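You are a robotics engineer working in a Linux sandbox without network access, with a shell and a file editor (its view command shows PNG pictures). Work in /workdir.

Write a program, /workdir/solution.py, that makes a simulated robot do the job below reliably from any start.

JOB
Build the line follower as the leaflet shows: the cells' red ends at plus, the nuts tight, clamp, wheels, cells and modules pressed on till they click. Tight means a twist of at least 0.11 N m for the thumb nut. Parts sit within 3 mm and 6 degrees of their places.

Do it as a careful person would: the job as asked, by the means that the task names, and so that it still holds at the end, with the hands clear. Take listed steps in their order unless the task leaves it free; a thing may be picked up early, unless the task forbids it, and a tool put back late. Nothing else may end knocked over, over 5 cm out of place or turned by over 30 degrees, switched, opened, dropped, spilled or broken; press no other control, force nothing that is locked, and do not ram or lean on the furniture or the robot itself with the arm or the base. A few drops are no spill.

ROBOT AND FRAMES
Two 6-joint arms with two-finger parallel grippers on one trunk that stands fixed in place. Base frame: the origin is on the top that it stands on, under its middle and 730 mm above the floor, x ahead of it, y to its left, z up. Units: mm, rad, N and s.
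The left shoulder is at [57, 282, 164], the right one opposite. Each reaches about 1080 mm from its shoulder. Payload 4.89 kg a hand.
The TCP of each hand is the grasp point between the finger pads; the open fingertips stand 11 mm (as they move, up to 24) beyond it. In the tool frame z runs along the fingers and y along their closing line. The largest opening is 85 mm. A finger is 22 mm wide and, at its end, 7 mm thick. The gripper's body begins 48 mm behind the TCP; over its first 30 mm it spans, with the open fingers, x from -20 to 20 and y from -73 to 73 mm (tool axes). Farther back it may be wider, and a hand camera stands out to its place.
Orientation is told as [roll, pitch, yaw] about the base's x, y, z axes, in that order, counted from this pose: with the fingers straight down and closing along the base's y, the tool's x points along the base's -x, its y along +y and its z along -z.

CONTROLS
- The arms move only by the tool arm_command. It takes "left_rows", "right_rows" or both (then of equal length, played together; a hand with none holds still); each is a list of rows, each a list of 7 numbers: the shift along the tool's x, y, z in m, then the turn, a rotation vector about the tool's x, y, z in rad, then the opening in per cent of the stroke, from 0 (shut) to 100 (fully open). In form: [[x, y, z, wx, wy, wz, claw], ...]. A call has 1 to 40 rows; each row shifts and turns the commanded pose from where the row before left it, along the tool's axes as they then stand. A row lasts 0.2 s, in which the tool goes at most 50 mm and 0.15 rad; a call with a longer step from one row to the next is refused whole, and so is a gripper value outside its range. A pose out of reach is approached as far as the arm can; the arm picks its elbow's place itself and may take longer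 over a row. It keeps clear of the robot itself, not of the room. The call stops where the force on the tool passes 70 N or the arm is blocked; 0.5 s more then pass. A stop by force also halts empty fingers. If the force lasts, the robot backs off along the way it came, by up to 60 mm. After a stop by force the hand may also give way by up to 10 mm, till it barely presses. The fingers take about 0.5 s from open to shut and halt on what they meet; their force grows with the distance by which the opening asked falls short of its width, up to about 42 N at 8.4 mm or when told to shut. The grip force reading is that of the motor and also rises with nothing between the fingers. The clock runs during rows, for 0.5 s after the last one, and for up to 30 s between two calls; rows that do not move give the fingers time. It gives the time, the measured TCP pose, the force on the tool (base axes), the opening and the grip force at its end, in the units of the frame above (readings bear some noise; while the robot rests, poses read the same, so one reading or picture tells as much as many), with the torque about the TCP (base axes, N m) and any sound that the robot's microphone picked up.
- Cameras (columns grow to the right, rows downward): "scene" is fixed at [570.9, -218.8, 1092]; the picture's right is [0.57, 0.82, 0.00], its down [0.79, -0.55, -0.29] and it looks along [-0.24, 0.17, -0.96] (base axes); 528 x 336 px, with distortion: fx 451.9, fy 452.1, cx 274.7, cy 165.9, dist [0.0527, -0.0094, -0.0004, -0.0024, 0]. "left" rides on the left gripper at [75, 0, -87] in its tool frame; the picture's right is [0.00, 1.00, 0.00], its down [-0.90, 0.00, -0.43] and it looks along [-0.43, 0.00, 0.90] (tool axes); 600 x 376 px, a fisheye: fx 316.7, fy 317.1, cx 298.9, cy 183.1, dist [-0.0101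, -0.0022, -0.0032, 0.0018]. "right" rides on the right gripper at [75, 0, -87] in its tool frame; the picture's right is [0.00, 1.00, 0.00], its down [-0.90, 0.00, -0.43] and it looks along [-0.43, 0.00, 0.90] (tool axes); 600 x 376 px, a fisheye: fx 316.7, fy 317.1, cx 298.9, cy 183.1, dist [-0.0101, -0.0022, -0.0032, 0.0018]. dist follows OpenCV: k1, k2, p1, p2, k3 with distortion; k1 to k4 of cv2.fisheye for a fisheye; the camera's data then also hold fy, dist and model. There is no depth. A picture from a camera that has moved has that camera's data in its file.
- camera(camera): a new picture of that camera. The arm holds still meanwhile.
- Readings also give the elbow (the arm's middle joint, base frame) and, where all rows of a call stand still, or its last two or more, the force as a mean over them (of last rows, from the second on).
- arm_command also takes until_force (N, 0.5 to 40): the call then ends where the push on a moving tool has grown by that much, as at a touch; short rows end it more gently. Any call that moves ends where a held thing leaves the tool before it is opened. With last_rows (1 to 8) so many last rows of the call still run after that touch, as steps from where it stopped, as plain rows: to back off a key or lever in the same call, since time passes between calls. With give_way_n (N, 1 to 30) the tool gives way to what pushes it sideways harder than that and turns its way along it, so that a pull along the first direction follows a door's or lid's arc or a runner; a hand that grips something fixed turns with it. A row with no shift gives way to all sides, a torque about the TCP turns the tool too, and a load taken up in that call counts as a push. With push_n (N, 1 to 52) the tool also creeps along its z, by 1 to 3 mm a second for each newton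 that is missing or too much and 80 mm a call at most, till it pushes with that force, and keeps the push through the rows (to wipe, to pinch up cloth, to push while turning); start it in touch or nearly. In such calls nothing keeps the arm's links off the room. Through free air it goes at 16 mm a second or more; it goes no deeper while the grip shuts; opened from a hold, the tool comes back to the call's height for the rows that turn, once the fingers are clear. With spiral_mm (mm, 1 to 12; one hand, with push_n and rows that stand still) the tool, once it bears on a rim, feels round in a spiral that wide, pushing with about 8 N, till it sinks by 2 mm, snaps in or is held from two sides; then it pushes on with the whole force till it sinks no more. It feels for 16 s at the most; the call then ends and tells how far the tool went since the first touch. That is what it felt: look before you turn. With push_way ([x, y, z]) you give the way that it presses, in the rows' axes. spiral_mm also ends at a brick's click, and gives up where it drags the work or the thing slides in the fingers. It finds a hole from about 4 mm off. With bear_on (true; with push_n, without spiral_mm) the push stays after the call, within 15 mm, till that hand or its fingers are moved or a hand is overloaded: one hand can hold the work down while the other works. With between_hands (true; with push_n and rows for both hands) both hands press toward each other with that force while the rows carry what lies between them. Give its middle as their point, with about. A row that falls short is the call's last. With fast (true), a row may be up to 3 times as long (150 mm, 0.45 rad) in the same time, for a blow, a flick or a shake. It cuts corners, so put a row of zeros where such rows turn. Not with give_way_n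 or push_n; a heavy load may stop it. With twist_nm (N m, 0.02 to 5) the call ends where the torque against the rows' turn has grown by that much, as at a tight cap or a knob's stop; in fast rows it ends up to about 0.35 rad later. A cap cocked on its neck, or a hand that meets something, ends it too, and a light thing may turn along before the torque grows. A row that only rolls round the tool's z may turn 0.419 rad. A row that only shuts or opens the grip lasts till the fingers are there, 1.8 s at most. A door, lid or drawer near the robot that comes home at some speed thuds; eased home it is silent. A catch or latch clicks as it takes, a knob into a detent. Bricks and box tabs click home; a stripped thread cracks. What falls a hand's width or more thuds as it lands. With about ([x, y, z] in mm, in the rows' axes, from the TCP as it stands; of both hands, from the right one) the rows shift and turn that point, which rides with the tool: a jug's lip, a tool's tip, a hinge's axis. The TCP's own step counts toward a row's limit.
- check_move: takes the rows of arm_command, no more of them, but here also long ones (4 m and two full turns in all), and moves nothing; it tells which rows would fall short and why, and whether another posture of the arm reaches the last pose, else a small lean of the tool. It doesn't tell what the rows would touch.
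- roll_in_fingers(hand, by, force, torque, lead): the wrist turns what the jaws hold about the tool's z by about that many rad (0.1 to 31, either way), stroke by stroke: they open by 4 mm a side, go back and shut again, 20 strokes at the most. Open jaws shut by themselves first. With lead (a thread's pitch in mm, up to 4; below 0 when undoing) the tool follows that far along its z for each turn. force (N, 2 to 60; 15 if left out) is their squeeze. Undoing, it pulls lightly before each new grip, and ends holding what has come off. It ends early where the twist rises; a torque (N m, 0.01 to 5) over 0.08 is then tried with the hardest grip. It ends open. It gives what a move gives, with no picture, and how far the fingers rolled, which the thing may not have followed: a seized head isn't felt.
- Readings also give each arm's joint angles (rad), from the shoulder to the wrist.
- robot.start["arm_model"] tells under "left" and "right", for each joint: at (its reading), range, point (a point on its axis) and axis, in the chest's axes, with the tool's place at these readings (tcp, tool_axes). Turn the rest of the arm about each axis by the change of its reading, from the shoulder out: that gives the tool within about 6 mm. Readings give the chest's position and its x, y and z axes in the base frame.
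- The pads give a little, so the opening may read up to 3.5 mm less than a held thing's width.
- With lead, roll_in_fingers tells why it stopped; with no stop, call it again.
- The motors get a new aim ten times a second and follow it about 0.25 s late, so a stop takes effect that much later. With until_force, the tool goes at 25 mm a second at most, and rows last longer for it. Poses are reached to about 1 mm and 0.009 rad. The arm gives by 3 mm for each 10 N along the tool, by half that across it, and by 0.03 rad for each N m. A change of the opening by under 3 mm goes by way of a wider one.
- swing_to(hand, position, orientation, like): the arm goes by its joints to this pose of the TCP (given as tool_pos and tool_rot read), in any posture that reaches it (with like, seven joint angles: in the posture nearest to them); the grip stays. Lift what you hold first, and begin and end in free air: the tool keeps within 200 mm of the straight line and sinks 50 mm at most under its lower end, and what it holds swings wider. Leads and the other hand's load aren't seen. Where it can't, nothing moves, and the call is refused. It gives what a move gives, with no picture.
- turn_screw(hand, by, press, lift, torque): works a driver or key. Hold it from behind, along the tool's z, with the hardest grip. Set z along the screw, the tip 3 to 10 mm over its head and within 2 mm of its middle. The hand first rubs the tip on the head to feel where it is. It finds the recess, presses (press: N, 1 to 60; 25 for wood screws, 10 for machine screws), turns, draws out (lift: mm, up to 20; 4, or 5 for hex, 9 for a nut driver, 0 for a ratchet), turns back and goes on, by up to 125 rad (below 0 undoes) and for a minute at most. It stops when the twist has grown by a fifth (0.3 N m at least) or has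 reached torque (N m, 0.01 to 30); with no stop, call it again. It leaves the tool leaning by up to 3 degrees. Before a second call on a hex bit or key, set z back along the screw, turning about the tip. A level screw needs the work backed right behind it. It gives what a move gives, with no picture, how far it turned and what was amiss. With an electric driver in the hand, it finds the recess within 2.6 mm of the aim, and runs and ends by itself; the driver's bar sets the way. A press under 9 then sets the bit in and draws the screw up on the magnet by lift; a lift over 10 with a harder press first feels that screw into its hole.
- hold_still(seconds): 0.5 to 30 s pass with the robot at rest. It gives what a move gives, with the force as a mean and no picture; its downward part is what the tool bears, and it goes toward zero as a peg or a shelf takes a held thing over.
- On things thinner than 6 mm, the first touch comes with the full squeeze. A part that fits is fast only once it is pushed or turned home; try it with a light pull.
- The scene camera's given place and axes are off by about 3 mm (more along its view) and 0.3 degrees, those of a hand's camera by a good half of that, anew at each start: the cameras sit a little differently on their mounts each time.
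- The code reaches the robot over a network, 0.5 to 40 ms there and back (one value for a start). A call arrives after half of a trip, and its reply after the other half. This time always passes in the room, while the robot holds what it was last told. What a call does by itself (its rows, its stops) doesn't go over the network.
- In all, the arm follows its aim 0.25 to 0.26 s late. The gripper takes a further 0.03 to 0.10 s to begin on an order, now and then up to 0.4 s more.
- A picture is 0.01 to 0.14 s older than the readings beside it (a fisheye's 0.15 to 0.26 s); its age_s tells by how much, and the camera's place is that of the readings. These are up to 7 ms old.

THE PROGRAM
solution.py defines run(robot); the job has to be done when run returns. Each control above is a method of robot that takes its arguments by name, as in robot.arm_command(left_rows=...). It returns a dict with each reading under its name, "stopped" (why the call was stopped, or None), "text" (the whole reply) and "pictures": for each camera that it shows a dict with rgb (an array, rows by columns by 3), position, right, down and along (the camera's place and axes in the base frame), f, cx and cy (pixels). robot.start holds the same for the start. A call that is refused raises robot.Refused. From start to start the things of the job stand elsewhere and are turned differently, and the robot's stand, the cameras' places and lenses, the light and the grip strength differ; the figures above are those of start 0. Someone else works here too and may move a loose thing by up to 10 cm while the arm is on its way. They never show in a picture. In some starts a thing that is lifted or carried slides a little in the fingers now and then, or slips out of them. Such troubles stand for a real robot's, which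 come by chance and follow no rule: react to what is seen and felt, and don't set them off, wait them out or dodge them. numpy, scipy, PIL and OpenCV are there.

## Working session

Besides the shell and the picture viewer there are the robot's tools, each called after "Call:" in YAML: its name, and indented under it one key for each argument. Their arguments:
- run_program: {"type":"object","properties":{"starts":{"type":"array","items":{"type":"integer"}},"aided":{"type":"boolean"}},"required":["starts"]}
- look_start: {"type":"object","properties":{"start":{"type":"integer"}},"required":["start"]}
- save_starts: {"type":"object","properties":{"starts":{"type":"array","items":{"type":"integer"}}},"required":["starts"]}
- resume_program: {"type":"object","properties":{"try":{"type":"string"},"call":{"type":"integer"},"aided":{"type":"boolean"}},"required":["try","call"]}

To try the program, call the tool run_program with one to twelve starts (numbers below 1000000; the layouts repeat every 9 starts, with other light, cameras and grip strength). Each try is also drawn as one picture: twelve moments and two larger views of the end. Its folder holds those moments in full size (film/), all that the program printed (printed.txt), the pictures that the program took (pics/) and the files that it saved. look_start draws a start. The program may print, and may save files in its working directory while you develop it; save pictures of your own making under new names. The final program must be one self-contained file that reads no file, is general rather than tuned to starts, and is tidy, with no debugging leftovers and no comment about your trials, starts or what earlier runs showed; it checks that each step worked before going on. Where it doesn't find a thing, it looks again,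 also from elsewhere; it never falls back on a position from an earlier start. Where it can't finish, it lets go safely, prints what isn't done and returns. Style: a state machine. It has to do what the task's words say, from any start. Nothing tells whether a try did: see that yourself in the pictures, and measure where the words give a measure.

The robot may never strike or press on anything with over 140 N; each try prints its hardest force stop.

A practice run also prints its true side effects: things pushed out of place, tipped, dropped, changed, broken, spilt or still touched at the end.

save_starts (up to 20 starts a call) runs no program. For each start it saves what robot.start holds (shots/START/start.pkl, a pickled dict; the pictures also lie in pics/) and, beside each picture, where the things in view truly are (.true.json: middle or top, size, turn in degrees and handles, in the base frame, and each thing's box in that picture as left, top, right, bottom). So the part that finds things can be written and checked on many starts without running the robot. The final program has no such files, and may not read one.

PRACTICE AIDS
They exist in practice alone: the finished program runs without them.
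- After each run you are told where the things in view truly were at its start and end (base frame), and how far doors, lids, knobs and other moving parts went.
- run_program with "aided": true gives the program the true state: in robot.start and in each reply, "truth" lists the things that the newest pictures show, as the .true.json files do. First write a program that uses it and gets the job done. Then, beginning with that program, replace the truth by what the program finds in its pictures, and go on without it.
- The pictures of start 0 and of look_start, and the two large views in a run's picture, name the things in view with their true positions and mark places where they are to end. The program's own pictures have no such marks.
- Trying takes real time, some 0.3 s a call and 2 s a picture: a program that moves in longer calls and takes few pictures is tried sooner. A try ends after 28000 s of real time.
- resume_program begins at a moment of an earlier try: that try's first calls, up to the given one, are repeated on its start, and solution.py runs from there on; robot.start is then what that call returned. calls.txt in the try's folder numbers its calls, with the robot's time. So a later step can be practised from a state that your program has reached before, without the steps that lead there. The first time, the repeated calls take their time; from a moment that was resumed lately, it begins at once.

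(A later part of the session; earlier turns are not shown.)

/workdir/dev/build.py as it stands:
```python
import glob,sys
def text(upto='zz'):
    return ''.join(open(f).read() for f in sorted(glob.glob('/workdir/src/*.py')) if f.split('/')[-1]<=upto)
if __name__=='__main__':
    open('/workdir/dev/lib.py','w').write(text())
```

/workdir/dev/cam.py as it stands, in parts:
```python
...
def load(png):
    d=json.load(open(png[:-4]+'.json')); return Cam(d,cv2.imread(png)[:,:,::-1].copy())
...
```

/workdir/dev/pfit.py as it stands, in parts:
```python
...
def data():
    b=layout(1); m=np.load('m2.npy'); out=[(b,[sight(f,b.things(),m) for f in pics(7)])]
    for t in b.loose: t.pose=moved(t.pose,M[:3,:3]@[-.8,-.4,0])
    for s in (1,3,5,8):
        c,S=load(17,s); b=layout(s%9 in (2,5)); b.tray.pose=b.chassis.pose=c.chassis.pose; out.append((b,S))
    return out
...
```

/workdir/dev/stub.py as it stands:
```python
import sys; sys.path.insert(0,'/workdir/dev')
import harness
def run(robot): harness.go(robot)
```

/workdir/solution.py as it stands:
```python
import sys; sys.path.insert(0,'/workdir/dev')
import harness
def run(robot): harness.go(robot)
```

Call:
run_program:
  starts: [91,95,96,97,98,99]
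  aided: true

```text
start 91: the program ran to its end; ended at 2275 s after 1241 calls; force stops 0; side effects: none; picture: runs/042_start91/film.png
truly, at the start (base frame, mm): drive motor middle [203.0, -171.0, 20.0], turned 135.0 degrees; drive motor middle [482.0, 108.0, 20.0], turned 135.0 degrees; top deck middle [81.0, -209.0, 17.0], turned 45.0 degrees; deck pillar middle [173.0, -350.0, 27.0], turned 45.0 degrees; deck pillar middle [210.0, -313.0, 27.0], turned 45.0 degrees; deck pillar middle [247.0, -276.0, 27.0], turned 45.0 degrees; deck pillar middle [284.0, -240.0, 27.0], turned 45.0 degrees; motor clamp middle [468.0, 281.0, 14.0], turned 45.0 degrees; drive wheel middle [125.0, -100.0, 37.0], turned 135.0 degrees; drive wheel middle [411.0, 186.0, 37.0], turned 135.0 degrees; robot cell middle [508.0, 242.0, 18.0], turned 45.0 degrees; robot cell middle [547.0, 203.0, 18.0], turned -135.0 degrees; line sensor middle [336.0, -187.0, 15.0], turned 45.0 degrees; thumb nut middle [562.0, 18.0, 16.0], turned 45.0 degrees; thumb nut middle [599.0, 54.0, 16.0], turned 45.0 degrees; thumb nut middle [636.0, 91.0, 16.0], turned 45.0 degrees
truly, at the end (base frame, mm): drive motor middle [280.0, -24.0, 39.0], turned 136.0 degrees; drive motor middle [335.0, 33.0, 39.0], turned 135.0 degrees; top deck middle [329.0, -17.0, 71.0], turned 45.0 degrees; deck pillar middle [406.0, -44.0, 46.0], turned 67.0 degrees; deck pillar middle [359.0, -93.0, 46.0], turned 43.0 degrees; motor clamp middle [308.0, 4.0, 56.0], turned 45.0 degrees; drive wheel middle [254.0, -22.0, 39.0], turned 127.0 degrees; drive wheel middle [333.0, 58.0, 39.0], turned -47.0 degrees; robot cell middle [345.0, -33.0, 40.0], turned 46.0 degrees; robot cell middle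 [367.0, -54.0, 39.0], turned 46.0 degrees; line sensor middle [399.0, -86.0, 34.0], turned 45.0 degrees; thumb nut middle [300.0, 59.0, 75.0], turned 25.0 degrees; thumb nut middle [358.0, -93.0, 75.0], turned 7.0 degrees; thumb nut middle [406.0, -45.0, 75.0], turned 4.0 degrees; thumb nut middle [253.0, 11.0, 75.0], turned 42.0 degrees; robot controller middle [329.0, -17.0, 79.0], turned 45.0 degrees
carry: the motor slipped out
carry: the motor slipped out
carry: the wheel slipped out
carry: the arm did not get there
carry: the wheel slipped out
carry: the cell slipped out
carry: the cell slipped out
carry: the top deck slipped out
grasp: the sonar slipped out
insert: the sonar does not go into its place
insert: the sonar does not go into its place
carry: the motor driver slipped out
The line follower is built.

start 95: the program ran to its end; ended at 1600 s after 927 calls; force stops 0; side effects: none; picture: runs/042_start95/film.png
truly, at the start (base frame, mm): drive motor middle [274.0, -100.0, 20.0], turned 135.0 degrees; drive motor middle [553.0, 179.0, 20.0], turned 135.0 degrees; top deck middle [152.0, -138.0, 17.0], turned 45.0 degrees; deck pillar middle [244.0, -279.0, 27.0], turned 45.0 degrees; deck pillar middle [281.0, -243.0, 27.0], turned 45.0 degrees; deck pillar middle [317.0, -206.0, 27.0], turned 45.0 degrees; deck pillar middle [354.0, -169.0, 27.0], turned 45.0 degrees; motor clamp middle [539.0, 352.0, 14.0], turned 45.0 degrees; drive wheel middle [196.0, -30.0, 37.0], turned 135.0 degrees; drive wheel middle [482.0, 257.0, 37.0], turned 135.0 degrees; robot cell middle [578.0, 313.0, 18.0], turned 45.0 degrees; robot cell middle [617.0, 274.0, 18.0], turned -135.0 degrees; line sensor middle [407.0, -117.0, 15.0],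 turned 45.0 degrees; thumb nut middle [633.0, 88.0, 16.0], turned 45.0 degrees; thumb nut middle [670.0, 125.0, 16.0], turned 45.0 degrees; thumb nut middle [706.0, 162.0, 16.0], turned 45.0 degrees
truly, at the end (base frame, mm): drive motor middle [349.0, 47.0, 39.0], turned 135.0 degrees; drive motor middle [405.0, 103.0, 39.0], turned 135.0 degrees; top deck middle [399.0, 53.0, 71.0], turned 45.0 degrees; deck pillar middle [475.0, 25.0, 46.0], turned 46.0 degrees; deck pillar middle [427.0, -23.0, 46.0], turned 46.0 degrees; deck pillar middle [370.0, 129.0, 46.0], turned 38.0 degrees; motor clamp middle [378.0, 74.0, 56.0], turned 45.0 degrees; drive wheel middle [323.0, 49.0, 39.0], turned 131.0 degrees; drive wheel middle [403.0, 128.0, 39.0], turned 135.0 degrees; robot cell middle [414.0, 38.0, 39.0], turned 45.0 degrees; robot cell middle [436.0, 16.0, 40.0], turned 44.0 degrees; line sensor middle [468.0, -16.0, 34.0], turned 45.0 degrees; thumb nut middle [322.0, 81.0, 75.0], turned 43.0 degrees; thumb nut middle [475.0, 25.0, 75.0], turned 21.0 degrees; thumb nut middle [370.0, 129.0, 75.0], turned 37.0 degrees; thumb nut middle [427.0, -23.0, 75.0], turned 17.0 degrees
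carry: the motor slipped out
carry: the arm did not get there
carry: the wheel slipped out
carry: the cell slipped out
inspect: the pillar 4 is not in its place
grasp: the top deck slipped out
carry: the top deck slipped out
The line follower is built.

start 96: the program ran to its end; ended at 1545 s after 848 calls; force stops 0; side effects: none; picture: runs/042_start96/film.png
truly, at the start (base frame, mm): drive motor middle [203.0, -171.0, 20.0], turned 135.0 degrees; drive motor middle [482.0, 108.0, 20.0], turned 135.0 degrees; top deck middle [81.0, -209.0, 17.0], turned 45.0 degrees; deck pillar middle [173.0, -350.0, 27.0], turned 45.0 degrees; deck pillar middle [210.0, -313.0, 27.0], turned 45.0 degrees; deck pillar middle [247.0, -276.0, 27.0], turned 45.0 degrees; deck pillar middle [284.0, -240.0, 27.0], turned 45.0 degrees; motor clamp middle [468.0, 281.0, 14.0], turned 45.0 degrees; drive wheel middle [125.0, -100.0, 37.0], turned 135.0 degrees; drive wheel middle [411.0, 186.0, 37.0], turned 135.0 degrees; robot cell middle [508.0, 242.0, 18.0], turned 45.0 degrees; robot cell middle [547.0, 203.0, 18.0], turned -135.0 degrees; line sensor middle [336.0, -187.0, 15.0], turned 45.0 degrees; thumb nut middle [562.0, 18.0, 16.0], turned 45.0 degrees; thumb nut middle [599.0, 54.0, 16.0], turned 45.0 degrees; thumb nut middle [636.0, 91.0, 16.0], turned 45.0 degrees
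truly, at the end (base frame, mm): drive motor middle [279.0, -23.0, 39.0], turned 135.0 degrees; drive motor middle [335.0, 33.0, 39.0], turned 135.0 degrees; top deck middle [328.0, -17.0, 71.0], turned 45.0 degrees; deck pillar middle [404.0, -46.0, 46.0], turned 67.0 degrees; deck pillar middle [356.0, -94.0, 46.0], turned 22.0 degrees; motor clamp middle [308.0, 4.0, 56.0], turned 45.0 degrees; drive wheel middle [253.0, -21.0, 39.0], turned -43.0 degrees; drive wheel middle [333.0, 58.0, 39.0], turned 135.0 degrees; robot cell middle [344.0, -33.0, 39.0], turned 45.0 degrees; robot cell middle [366.0, -55.0, 39.0], turned 44.0 degrees; line sensor middle [398.0, -87.0, 34.0], turned 45.0 degrees; thumb nut middle [252.0, 12.0, 75.0], turned 38.0 degrees; thumb nut middle [405.0, -46.0, 75.0], turned 11.0 degrees; thumb nut middle [301.0, 59.0, 75.0], turned 46.0 degrees; thumb nut middle [356.0, -94.0, 75.0], turned 15.0 degrees; robot controller middle [328.0, -17.0, 79.0], turned 44.0 degrees
grasp: the clamp slipped out
carry: the arm did not get there
insert: the wheel slipped out
carry: the line sensor slipped out
carry: the line sensor slipped out
carry: the pillar slipped out
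carry: the pillar has slid too far in the fingers
The line follower is built.

start 97: the program ran to its end; ended at 1456 s after 841 calls; force stops 0; side effects: none; picture: runs/042_start97/film.png
truly, at the start (base frame, mm): drive motor middle [203.0, -171.0, 20.0], turned 135.0 degrees; drive motor middle [482.0, 108.0, 20.0], turned 135.0 degrees; top deck middle [81.0, -209.0, 17.0], turned 45.0 degrees; deck pillar middle [173.0, -350.0, 27.0], turned 45.0 degrees; deck pillar middle [210.0, -313.0, 27.0], turned 45.0 degrees; deck pillar middle [247.0, -276.0, 27.0], turned 45.0 degrees; deck pillar middle [284.0, -240.0, 27.0], turned 45.0 degrees; motor clamp middle [468.0, 281.0, 14.0], turned 45.0 degrees; drive wheel middle [125.0, -100.0, 37.0], turned 135.0 degrees; drive wheel middle [411.0, 186.0, 37.0], turned 135.0 degrees; robot cell middle [508.0, 242.0, 18.0], turned 45.0 degrees; robot cell middle [547.0, 203.0, 18.0], turned -135.0 degrees; line sensor middle [336.0, -187.0, 15.0], turned 45.0 degrees; thumb nut middle [562.0, 18.0, 16.0], turned 45.0 degrees; thumb nut middle [599.0, 54.0, 16.0], turned 45.0 degrees; thumb nut middle [636.0, 91.0, 16.0], turned 45.0 degrees
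truly, at the end (base frame, mm): drive motor middle [279.0, -24.0, 39.0], turned 135.0 degrees; drive motor middle [335.0, 32.0, 39.0], turned 135.0 degrees; top deck middle [327.0, -18.0, 71.0], turned 45.0 degrees; deck pillar middle [404.0, -46.0, 46.0], turned 64.0 degrees; deck pillar middle [356.0, -94.0, 46.0], turned -2.0 degrees; deck pillar middle [300.0, 59.0, 46.0], turned -3.0 degrees; motor clamp middle [307.0, 3.0, 56.0], turned 45.0 degrees; drive wheel middle [253.0, -22.0, 39.0], turned 135.0 degrees; drive wheel middle [333.0, 58.0, 39.0], turned 135.0 degrees; robot cell middle [344.0, -33.0, 39.0], turned 45.0 degrees; robot cell middle [366.0, -55.0, 39.0], turned 45.0 degrees; line sensor middle [397.0, -87.0, 34.0], turned 45.0 degrees; thumb nut middle [300.0, 59.0, 75.0], turned 37.0 degrees; thumb nut middle [404.0, -46.0, 75.0], turned 15.0 degrees; thumb nut middle [252.0, 11.0, 75.0], turned 42.0 degrees; thumb nut middle [356.0, -94.0, 75.0], turned 0.0 degrees
carry: the cell slipped out
carry: the pillar slipped out
carry: the pillar slipped out
carry: the top deck slipped out
carry: the thumb nut slipped out
The line follower is built.

start 98: the program ran to its end; ended at 1301 s after 750 calls; force stops 0; side effects: none; picture: runs/042_start98/film.png
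truly, at the start (base frame, mm): drive motor middle [203.0, -171.0, 20.0], turned 135.0 degrees; drive motor middle [482.0, 108.0, 20.0], turned 135.0 degrees; top deck middle [81.0, -209.0, 17.0], turned 45.0 degrees; deck pillar middle [173.0, -350.0, 27.0], turned 45.0 degrees; deck pillar middle [210.0, -313.0, 27.0], turned 45.0 degrees; deck pillar middle [247.0, -276.0, 27.0], turned 45.0 degrees; deck pillar middle [284.0, -240.0, 27.0], turned 45.0 degrees; motor clamp middle [468.0, 281.0, 14.0], turned 45.0 degrees; drive wheel middle [125.0, -100.0, 37.0], turned 135.0 degrees; drive wheel middle [411.0, 186.0, 37.0], turned 135.0 degrees; robot cell middle [508.0, 242.0, 18.0], turned 45.0 degrees; robot cell middle [547.0, 203.0, 18.0], turned -135.0 degrees; line sensor middle [336.0, -187.0, 15.0], turned 45.0 degrees; thumb nut middle [562.0, 18.0, 16.0], turned 45.0 degrees; thumb nut middle [599.0, 54.0, 16.0], turned 45.0 degrees; thumb nut middle [636.0, 91.0, 16.0], turned 45.0 degrees
truly, at the end (base frame, mm): drive motor middle [278.0, -24.0, 39.0], turned 135.0 degrees; drive motor middle [334.0, 32.0, 39.0], turned 135.0 degrees; top deck middle [327.0, -18.0, 71.0], turned 45.0 degrees; deck pillar middle [404.0, -46.0, 46.0], turned -158.0 degrees; deck pillar middle [356.0, -94.0, 46.0], turned 23.0 degrees; motor clamp middle [307.0, 3.0, 56.0], turned 45.0 degrees; drive wheel middle [252.0, -23.0, 39.0], turned 135.0 degrees; drive wheel middle [332.0, 58.0, 39.0], turned 135.0 degrees; robot cell middle [344.0, -33.0, 39.0], turned 46.0 degrees; robot cell middle [366.0, -55.0, 40.0], turned 46.0 degrees; line sensor middle [398.0, -87.0, 34.0], turned 46.0 degrees; thumb nut middle [251.0, 10.0, 75.0], turned 45.0 degrees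; thumb nut middle [405.0, -46.0, 75.0], turned 37.0 degrees; thumb nut middle [357.0, -94.0, 75.0], turned 4.0 degrees; thumb nut middle [299.0, 58.0, 75.0], turned 40.0 degrees; robot controller middle [327.0, -18.0, 79.0], turned 45.0 degrees
carry: the motor slipped out
carry: the motor slipped out
carry: the pillar slipped out
/workdir/dev/harness.py:19: UserWarning: Gimbal lock detected. Setting third angle to zero since it is not possible to uniquely determine all angles.
  print(' ',*map(fmt,a),file=F,flush=True)
The line follower is built.

start 99: the program ran to its end; ended at 1288 s after 724 calls; force stops 0; side effects: none; picture: runs/042_start99/film.png
truly, at the start (base frame, mm): drive motor middle [203.0, -171.0, 20.0], turned 135.0 degrees; drive motor middle [482.0, 108.0, 20.0], turned 135.0 degrees; top deck middle [81.0, -209.0, 17.0], turned 45.0 degrees; deck pillar middle [173.0, -350.0, 27.0], turned 45.0 degrees; deck pillar middle [210.0, -313.0, 27.0], turned 45.0 degrees; deck pillar middle [247.0, -276.0, 27.0], turned 45.0 degrees; deck pillar middle [284.0, -240.0, 27.0], turned 45.0 degrees; motor clamp middle [468.0, 281.0, 14.0], turned 45.0 degrees; drive wheel middle [125.0, -100.0, 37.0], turned 135.0 degrees; drive wheel middle [411.0, 186.0, 37.0], turned 135.0 degrees; robot cell middle [508.0, 242.0, 18.0], turned 45.0 degrees; robot cell middle [547.0, 203.0, 18.0], turned -135.0 degrees; line sensor middle [336.0, -187.0, 15.0], turned 45.0 degrees; thumb nut middle [562.0, 18.0, 16.0], turned 45.0 degrees; thumb nut middle [599.0, 54.0, 16.0], turned 45.0 degrees; thumb nut middle [636.0, 91.0, 16.0], turned 45.0 degrees
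truly, at the end (base frame, mm): drive motor middle [279.0, -24.0, 39.0], turned 135.0 degrees; drive motor middle [334.0, 32.0, 39.0], turned 135.0 degrees; top deck middle [328.0, -17.0, 71.0], turned 45.0 degrees; deck pillar middle [405.0, -45.0, 46.0], turned 64.0 degrees; deck pillar middle [357.0, -94.0, 46.0], turned 28.0 degrees; motor clamp middle [307.0, 4.0, 56.0], turned 45.0 degrees; drive wheel middle [253.0, -22.0, 39.0], turned 135.0 degrees; drive wheel middle [332.0, 58.0, 39.0], turned 135.0 degrees; robot cell middle [344.0, -33.0, 39.0], turned 45.0 degrees; robot cell middle [366.0, -55.0, 39.0], turned 45.0 degrees; line sensor middle [398.0, -87.0, 34.0], turned 45.0 degrees; thumb nut middle [252.0, 11.0, 75.0], turned 57.0 degrees; thumb nut middle [405.0, -46.0, 75.0], turned 18.0 degrees; thumb nut middle [357.0, -94.0, 75.0], turned 2.0 degrees; thumb nut middle [300.0, 59.0, 75.0], turned 28.0 degrees; robot controller middle [328.0, -17.0, 79.0], turned 45.0 degrees
grasp: the line sensor slipped out
grasp: the cell slipped out
grasp: the cell slipped out
The line follower is built.
```

```bash
cd /workdir && python dev/lg.py 42 91 | cut -c1-1500; python dev/lg.py 42 95 | cut -c1-900; cat dev/ends.py; python - <<'EOF'
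import pickle
d=pickle.load(open('runs/042_start91/data.pkl','rb'))
for k,tr in d['TR'][-12:]:
    for t in tr:
        if 'wheel' in str(t.get('name','')) or 'wheel' in str(t): print(k,{a:b for a,b in t.items() if a not in('box',)})
EOF
```

```text
== 42_start91
  first motor: touches 2 hovers 4;  DROP motor 6 12 [-32.6 19.1 98.1];!! carry: the motor slipped out; found motor(146.0 -234.5 21.0 | 0 0 5); plan aside motor(146.0 -234.5 19.9 | 0 0 5) w 61 lean 0 0; SLIDE motor 9.6 1.0 60.9;in hand [-0.3 0.0 10.0 0.0 0.0 0.0]; true slide [0.4 -0.3 8.7] tilt 90 91; found motor(340.1 -143.0 20.9 | -0 0 -119); call 91 arm_command ['stopped in row 12 (right hand): the held thing left the tool; the c;!! carry: the motor slipped out; found motor(310.1 -158.7 21.2 | 0 0 -88)
  first wheel: touches 3 hovers 2;  SLIDE wheel 9.1 1.0 54.5; call 182 arm_command ['stopped in row 5 (right hand): the held thing left the tool; the c;!! carry: the wheel slipped out; found wheel(52.7 -168.0 20.8 | 153 90 -163); true slide [-0.3 0.1 -0.6] tilt 5 92; true slide [0.3 -0.2 0.2] tilt 5 93; true slide [0.7 -0.5 -0.3] tilt 5 93
  second wheel: touches 2 hovers 3;  DROP wheel 5 10 [92.9 58.7 51.1];!! carry: the arm did not get there; call 254 arm_command ['stopped in row 5 (right hand): the held thing left the tool; the c;!! carry: the wheel slipped out; found wheel(370.7 -188.0 18.8 | -75 -90 35); plan aside wheel(370.7 -188.0 17.7 | 37 -90 35) w 55.6 lean 45 45; SLIDE wheel 2.3 0.5 55.4;in hand [1.8 0.0 1.8 0.0 0.0 0.0]; true slide [1.5 0.7 1.4] tilt 180 90; found wheel(69.7 -259.9 37.0 | 0 3 132)
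  line sensor: touches 1 hovers 2;  SLIDE line sensor 3.7 4.8 24.1;in hand [-1.2 0.0 3.6 0.0 -4.7 0.0]; true slide [-1.0 -0.2 4.4] tilt 1 5
  cell 1: touches 1 hovers 1;  SLIDE cell 3.0 1.4 18.4;in hand [0.4 0.0 3.6 0.0 -1.9 0.0]; true slide [0.6 0.8 3.2] tilt 0 2
  cell 2: touches 1 hovers 3;  DROP cell 19 30 [62.9 -40.6 102.7];!! carry: the cell slipped out; found cell(380.5 -334.3 19.0 | 0 0 53); plan aside cell(380.5 -334.3 17.9 | 0 0 53) w 18.4 lean 30 30; SLIDE cell 7.6 -3.2 18.2; call 405 arm_command ['stopped in row 17 (right hand): the held thing left the tool; the ;!! carry: the cell slipped out; found cell(110.8 -304.0 18.2 | -0 0 70); true slide [-0.0 0.3 -0.7] tilt 112 89
  pillar 2: touches 1 hovers 1;  SLIDE pillar 8.5 -0.0 13.5; true slide [-1.7 0.5 9.0] tilt 1 0
  pillar 3: touches 1 hovers 1;  SLIDE pillar 6.8 0.0 13.0;in hand [-3.6 0.0 9.1 0.0 0.0 0.0]; true slide [-2.3 1.0 6.4] tilt 0 2
  pillar 4: touches 1 hovers 1;  SLIDE pillar 9.8 -0.0 12.6; true slide [-5.3 -0.5 7.1] tilt 0 1
  top deck: touches 1 hovers 2;  DROP top deck 14 18 [7.4 8.8 90.8];!! carry: the top deck slipped out; found top deck(216.9 -243.7 82.1 | 0 0 0)
  thumb nut 1: touches 1 hovers 1;  SLIDE thumb nut 3.7 0.0 22.5;in hand [-0.3 0.0 3.3 0.0 0.0 0.0]
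  thumb nut 4: touches 1 hovers 1;  SLIDE thumb nut 3.5 0.0 22.6;in hand [-0.3 0.0 3.0 0.0 0.0 0.0]; true slide [-0.5 -0.3 2.6] tilt 0 1
  sonar: touches 14 hovers 5;  SLIDE sonar 15.4 0.4 3.4;!! grasp: the sonar slipped out; found sonar(334.1 -344.9 17.7 | -90 -0 -0); plan aside sonar(334.1 -344.9 16.6 | -90 -0 -0) w 32.8 lean 45 45; found sonar(342.4 -258.8 30.7 | 82 -80 60);in hand [2.6 0.0 7.7 0.0 11.3 0.0];!! insert: the sonar does not go into its place;in hand [-1.7 0.0 -4.1 0.0 7.4 0.0]; found sonar(329.3 -312.3 31.0 | 83 -81 57);in hand [2.4 0.0 6.8 0.0 8.1 0.0];!! insert: the sonar does not go into its place;in hand [-1.8 0.0 -4.3 0.0 5.7 0.0]; found sonar(330.2 -302.1 31.2 | 77 -80 59);in hand [2.4 0.0 7.2 0.0 11.1 0.0]
  motor driver: touches 1 hovers 2;  SLIDE motor driver 2.5 3.5 20.0; DROP motor driver 12 16 [-0.9 68.6 90.2];!! carry: the motor driver slipped out; found motor driver(216.5 -172.0 81.2 | 25 0 -168); true slide [3.1 17.6 16.4] tilt 0 0
  None: touches 0 hovers 0; !! The line follower is built.
  last: finish None t=2273 real=2223 call=1151 pic=205
== 42_start95
  first motor: touches 1 hovers 2;  SLIDE motor 3.6 -1.6 18.7; DROP motor 8 12 [-28.8 18.6 54.1];!! carry: the motor slipped out; found motor(289.0 -222.0 45.0 | -5 -15 7); true slide [-0.4 -0.8 -0.2] tilt 105 90
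  second motor: touches 1 hovers 1;  SLIDE motor 8.9 -0.8 19.3;in hand [-0.1 0.0 7.6 0.0 1.5 0.0]; true slide [-0.3 -0.3 7.8] tilt 90 90
  first wheel: touches 2 hovers 3;  DROP wheel 6 10 [-89.4 58.7 40.4];!! carry: the arm did not get there;!! carry: the wheel slipped out; found wheel(123.6 -173.0 22.5 | -128 -81 83); plan aside wheel(123.6 -173.0 22.1 | 7 -81 83) w 55.6 lean 36 45; true slide [-0.2 -0.3 0.4] tilt 172 91; found wheel(442.1 -273.3 37.4 | 0 3 -48)
  line sensor: touches 1 hovers 2;  SLIDE line sensor 7.1 2.2 24.1;in hand [-0.1 0.0 6.7 0.0 -2.3 0.0]; true slide [0.0 -0.7 7.6] tilt 3 2
  cell 2: touches 1 hovers 2;  DROP cell 27 30 [-0.8 -51.7 60.6];!! carry: the cell slipped out; found cell(319.6 -297.7 46.2 | 0 0 -1)
  pillar 2: touches 1 hovers 1;  SLIDE pillar 4.9 -0.0 13.7;in hand [-0.0 0.0 5.2 0.0 0.0 0.0]; true slide [0.1 -0.1 4.3] tilt 0 1
  pillar 3: touches 1 hovers 1;  SLIDE pillar 6.3 -0.0 13.7;in hand [-0.0 0.0 6.0 0.0 0.0 0.0]; true slide [0.5 0.6 6.1] tilt 0 1
  pillar 4: touches 2 hovers 2; !! inspect: the pillar 4 is not in its place; found pillar(353.3 -318.7 46.0 | 0 -0 0)
  top deck: touches 1 hovers 3;  call 439 arm_command ['stopped in row 2 (right hand): the held thing left the tool; the c; SLIDE top deck 4.2 3.5 0.0;!! grasp: the top deck slipped out; found top deck(10.0 -203.8 17.2 | -0 -0 0); DROP top deck 11 18 [-23.0 13.4 93.5];!! carry: the top deck slipped out; found top deck(237.6 -231.1 50.7 | -0 -56 7); true slide [-0.0 1.2 0.2] tilt 55 1
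  thumb nut 3: touches 1 hovers 1;  SLIDE thumb nut 4.8 0.0 22.4;in hand [0.0 0.0 4.7 0.0 0.0 0.0]; true slide [0.4 0.2 4.4] tilt 0 1
  motor driver: touches 1 hovers 1;  SLIDE motor driver 7.6 -5.2 13.0;in hand [-0.2 0.0 11.2 0.0 3.0 0.0]
  controller: touches 2 hovers 2; 
  None: touches 0 hovers 0; !! The line follower is built.
  last: finish None t=1598 real=1470 call=870 pic=146
import sys,glob,re,numpy as np
from PIL import Image,ImageDraw
run=int(sys.argv[1]); D=sorted(glob.glob('/workdir/runs/%03d_start*'%run)); W,H=380,376
im=Image.new('RGB',(W*4,H*((len(D)+3)//4)))
for i,d in enumerate(D):
    P=sorted(glob.glob(d+'/pics/*_right.png'),key=lambda p:int(re.findall(r'(\d+)_right',p)[0]))
    t=Image.open(P[-1]).convert('RGB').crop((110,0,490,376)); ImageDraw.Draw(t).text((4,4),d.split('start')[-1],fill=(255,255,0)); im.paste(t,(i%4*W,i//4*H))
im.save('/workdir/v/ends.png')
193 {'name': 'drive wheel', 'centre': [254.0, -23.0, 39.0], 'size': [56.0, 56.0, 18.0], 'yaw': 127.0, 'tilt': 92, 'foot_top_z': [6.0, 72.0]}
193 {'name': 'drive wheel', 'centre': [334.0, 58.0, 39.0], 'size': [56.0, 56.0, 18.0], 'yaw': -47.0, 'tilt': 92, 'foot_top_z': [-1.0, 78.0]}
194 {'name': 'drive wheel', 'centre': [254.0, -23.0, 39.0], 'size': [56.0, 56.0, 18.0], 'yaw': 127.0, 'tilt': 92, 'foot_top_z': [6.0, 72.0]}
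194 {'name': 'drive wheel', 'centre': [334.0, 58.0, 39.0], 'size': [56.0, 56.0, 18.0], 'yaw': -47.0, 'tilt': 92, 'foot_top_z': [-1.0, 78.0]}
195 {'name': 'drive wheel', 'centre': [254.0, -23.0, 39.0], 'size': [56.0, 56.0, 18.0], 'yaw': 127.0, 'tilt': 92, 'foot_top_z': [6.0, 72.0]}
195 {'name': 'drive wheel', 'centre': [334.0, 58.0, 39.0], 'size': [56.0, 56.0, 18.0], 'yaw': -47.0, 'tilt': 92, 'foot_top_z': [-1.0, 78.0]}
196 {'name': 'drive wheel', 'centre': [254.0, -23.0, 39.0], 'size': [56.0, 56.0, 18.0], 'yaw': 127.0, 'tilt': 92, 'foot_top_z': [6.0, 72.0]}
196 {'name': 'drive wheel', 'centre': [334.0, 58.0, 39.0], 'size': [56.0, 56.0, 18.0], 'yaw': -47.0, 'tilt': 92, 'foot_top_z': [-1.0, 78.0]}
197 {'name': 'drive wheel', 'centre': [254.0, -23.0, 39.0], 'size': [56.0, 56.0, 18.0], 'yaw': 127.0, 'tilt': 92, 'foot_top_z': [6.0, 72.0]}
197 {'name': 'drive wheel', 'centre': [334.0, 58.0, 39.0], 'size': [56.0, 56.0, 18.0], 'yaw': -47.0, 'tilt': 92, 'foot_top_z': [-1.0, 78.0]}
198 {'name': 'drive wheel', 'centre': [254.0, -23.0, 39.0], 'size': [56.0, 56.0, 18.0], 'yaw': 127.0, 'tilt': 92, 'foot_top_z': [6.0, 72.0]}
198 {'name': 'drive wheel', 'centre': [334.0, 58.0, 39.0], 'size': [56.0, 56.0, 18.0], 'yaw': -47.0, 'tilt': 92, 'foot_top_z': [-1.0, 78.0]}
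199 {'name': 'drive wheel', 'centre': [254.0, -23.0, 39.0], 'size': [56.0, 56.0, 18.0], 'yaw': 127.0, 'tilt': 92, 'foot_top_z': [6.0, 72.0]}
199 {'name': 'drive wheel', 'centre': [334.0, 58.0, 39.0], 'size': [56.0, 56.0, 18.0], 'yaw': -47.0, 'tilt': 92, 'foot_top_z': [-1.0, 78.0]}
200 {'name': 'drive wheel', 'centre': [254.0, -23.0, 39.0], 'size': [56.0, 56.0, 18.0], 'yaw': 127.0, 'tilt': 92, 'foot_top_z': [6.0, 72.0]}
200 {'name': 'drive wheel', 'centre': [333.0, 58.0, 39.0], 'size': [56.0, 56.0, 18.0], 'yaw': -47.0, 'tilt': 92, 'foot_top_z': [-1.0, 78.0]}
201 {'name': 'drive wheel', 'centre': [254.0, -23.0, 39.0], 'size': [56.0, 56.0, 18.0], 'yaw': 127.0, 'tilt': 92, 'foot_top_z': [6.0, 72.0]}
201 {'name': 'drive wheel', 'centre': [333.0, 58.0, 39.0], 'size': [56.0, 56.0, 18.0], 'yaw': -47.0, 'tilt': 92, 'foot_top_z': [-1.0, 78.0]}
202 {'name': 'drive wheel', 'centre': [254.0, -23.0, 39.0], 'size': [56.0, 56.0, 18.0], 'yaw': 127.0, 'tilt': 92, 'foot_top_z': [6.0, 72.0]}
202 {'name': 'drive wheel', 'centre': [333.0, 58.0, 39.0], 'size': [56.0, 56.0, 18.0], 'yaw': -47.0, 'tilt': 92, 'foot_top_z': [-1.0, 78.0]}
203 {'name': 'drive wheel', 'centre': [254.0, -23.0, 39.0], 'size': [56.0, 56.0, 18.0], 'yaw': 127.0, 'tilt': 92, 'foot_top_z': [6.0, 72.0]}
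203 {'name': 'drive wheel', 'centre': [333.0, 58.0, 39.0], 'size': [56.0, 56.0, 18.0], 'yaw': -47.0, 'tilt': 92, 'foot_top_z': [-1.0, 78.0]}
204 {'name': 'drive wheel', 'centre': [254.0, -22.0, 39.0], 'size': [56.0, 56.0, 18.0], 'yaw': 127.0, 'tilt': 92, 'foot_top_z': [6.0, 72.0]}
204 {'name': 'drive wheel', 'centre': [333.0, 58.0, 39.0], 'size': [56.0, 56.0, 18.0], 'yaw': -47.0, 'tilt': 92, 'foot_top_z': [-1.0, 78.0]}
```

View /workdir/runs/042_start91/film.png

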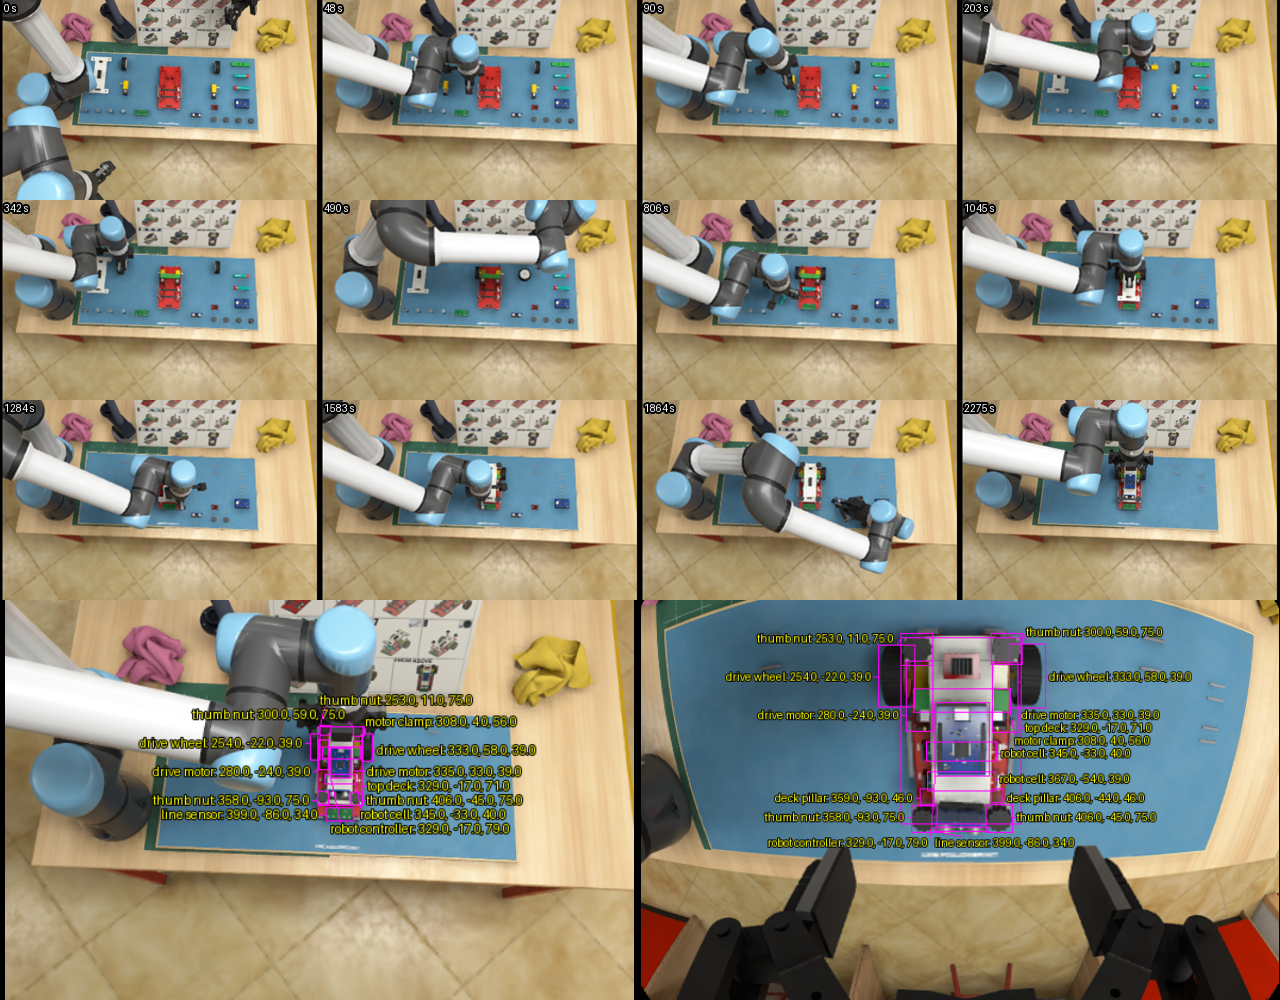

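```bash
cd /workdir/dev && python final.py && cp ../solution.py solution_v3.py
```

```text
1876 lines; longest 133
```

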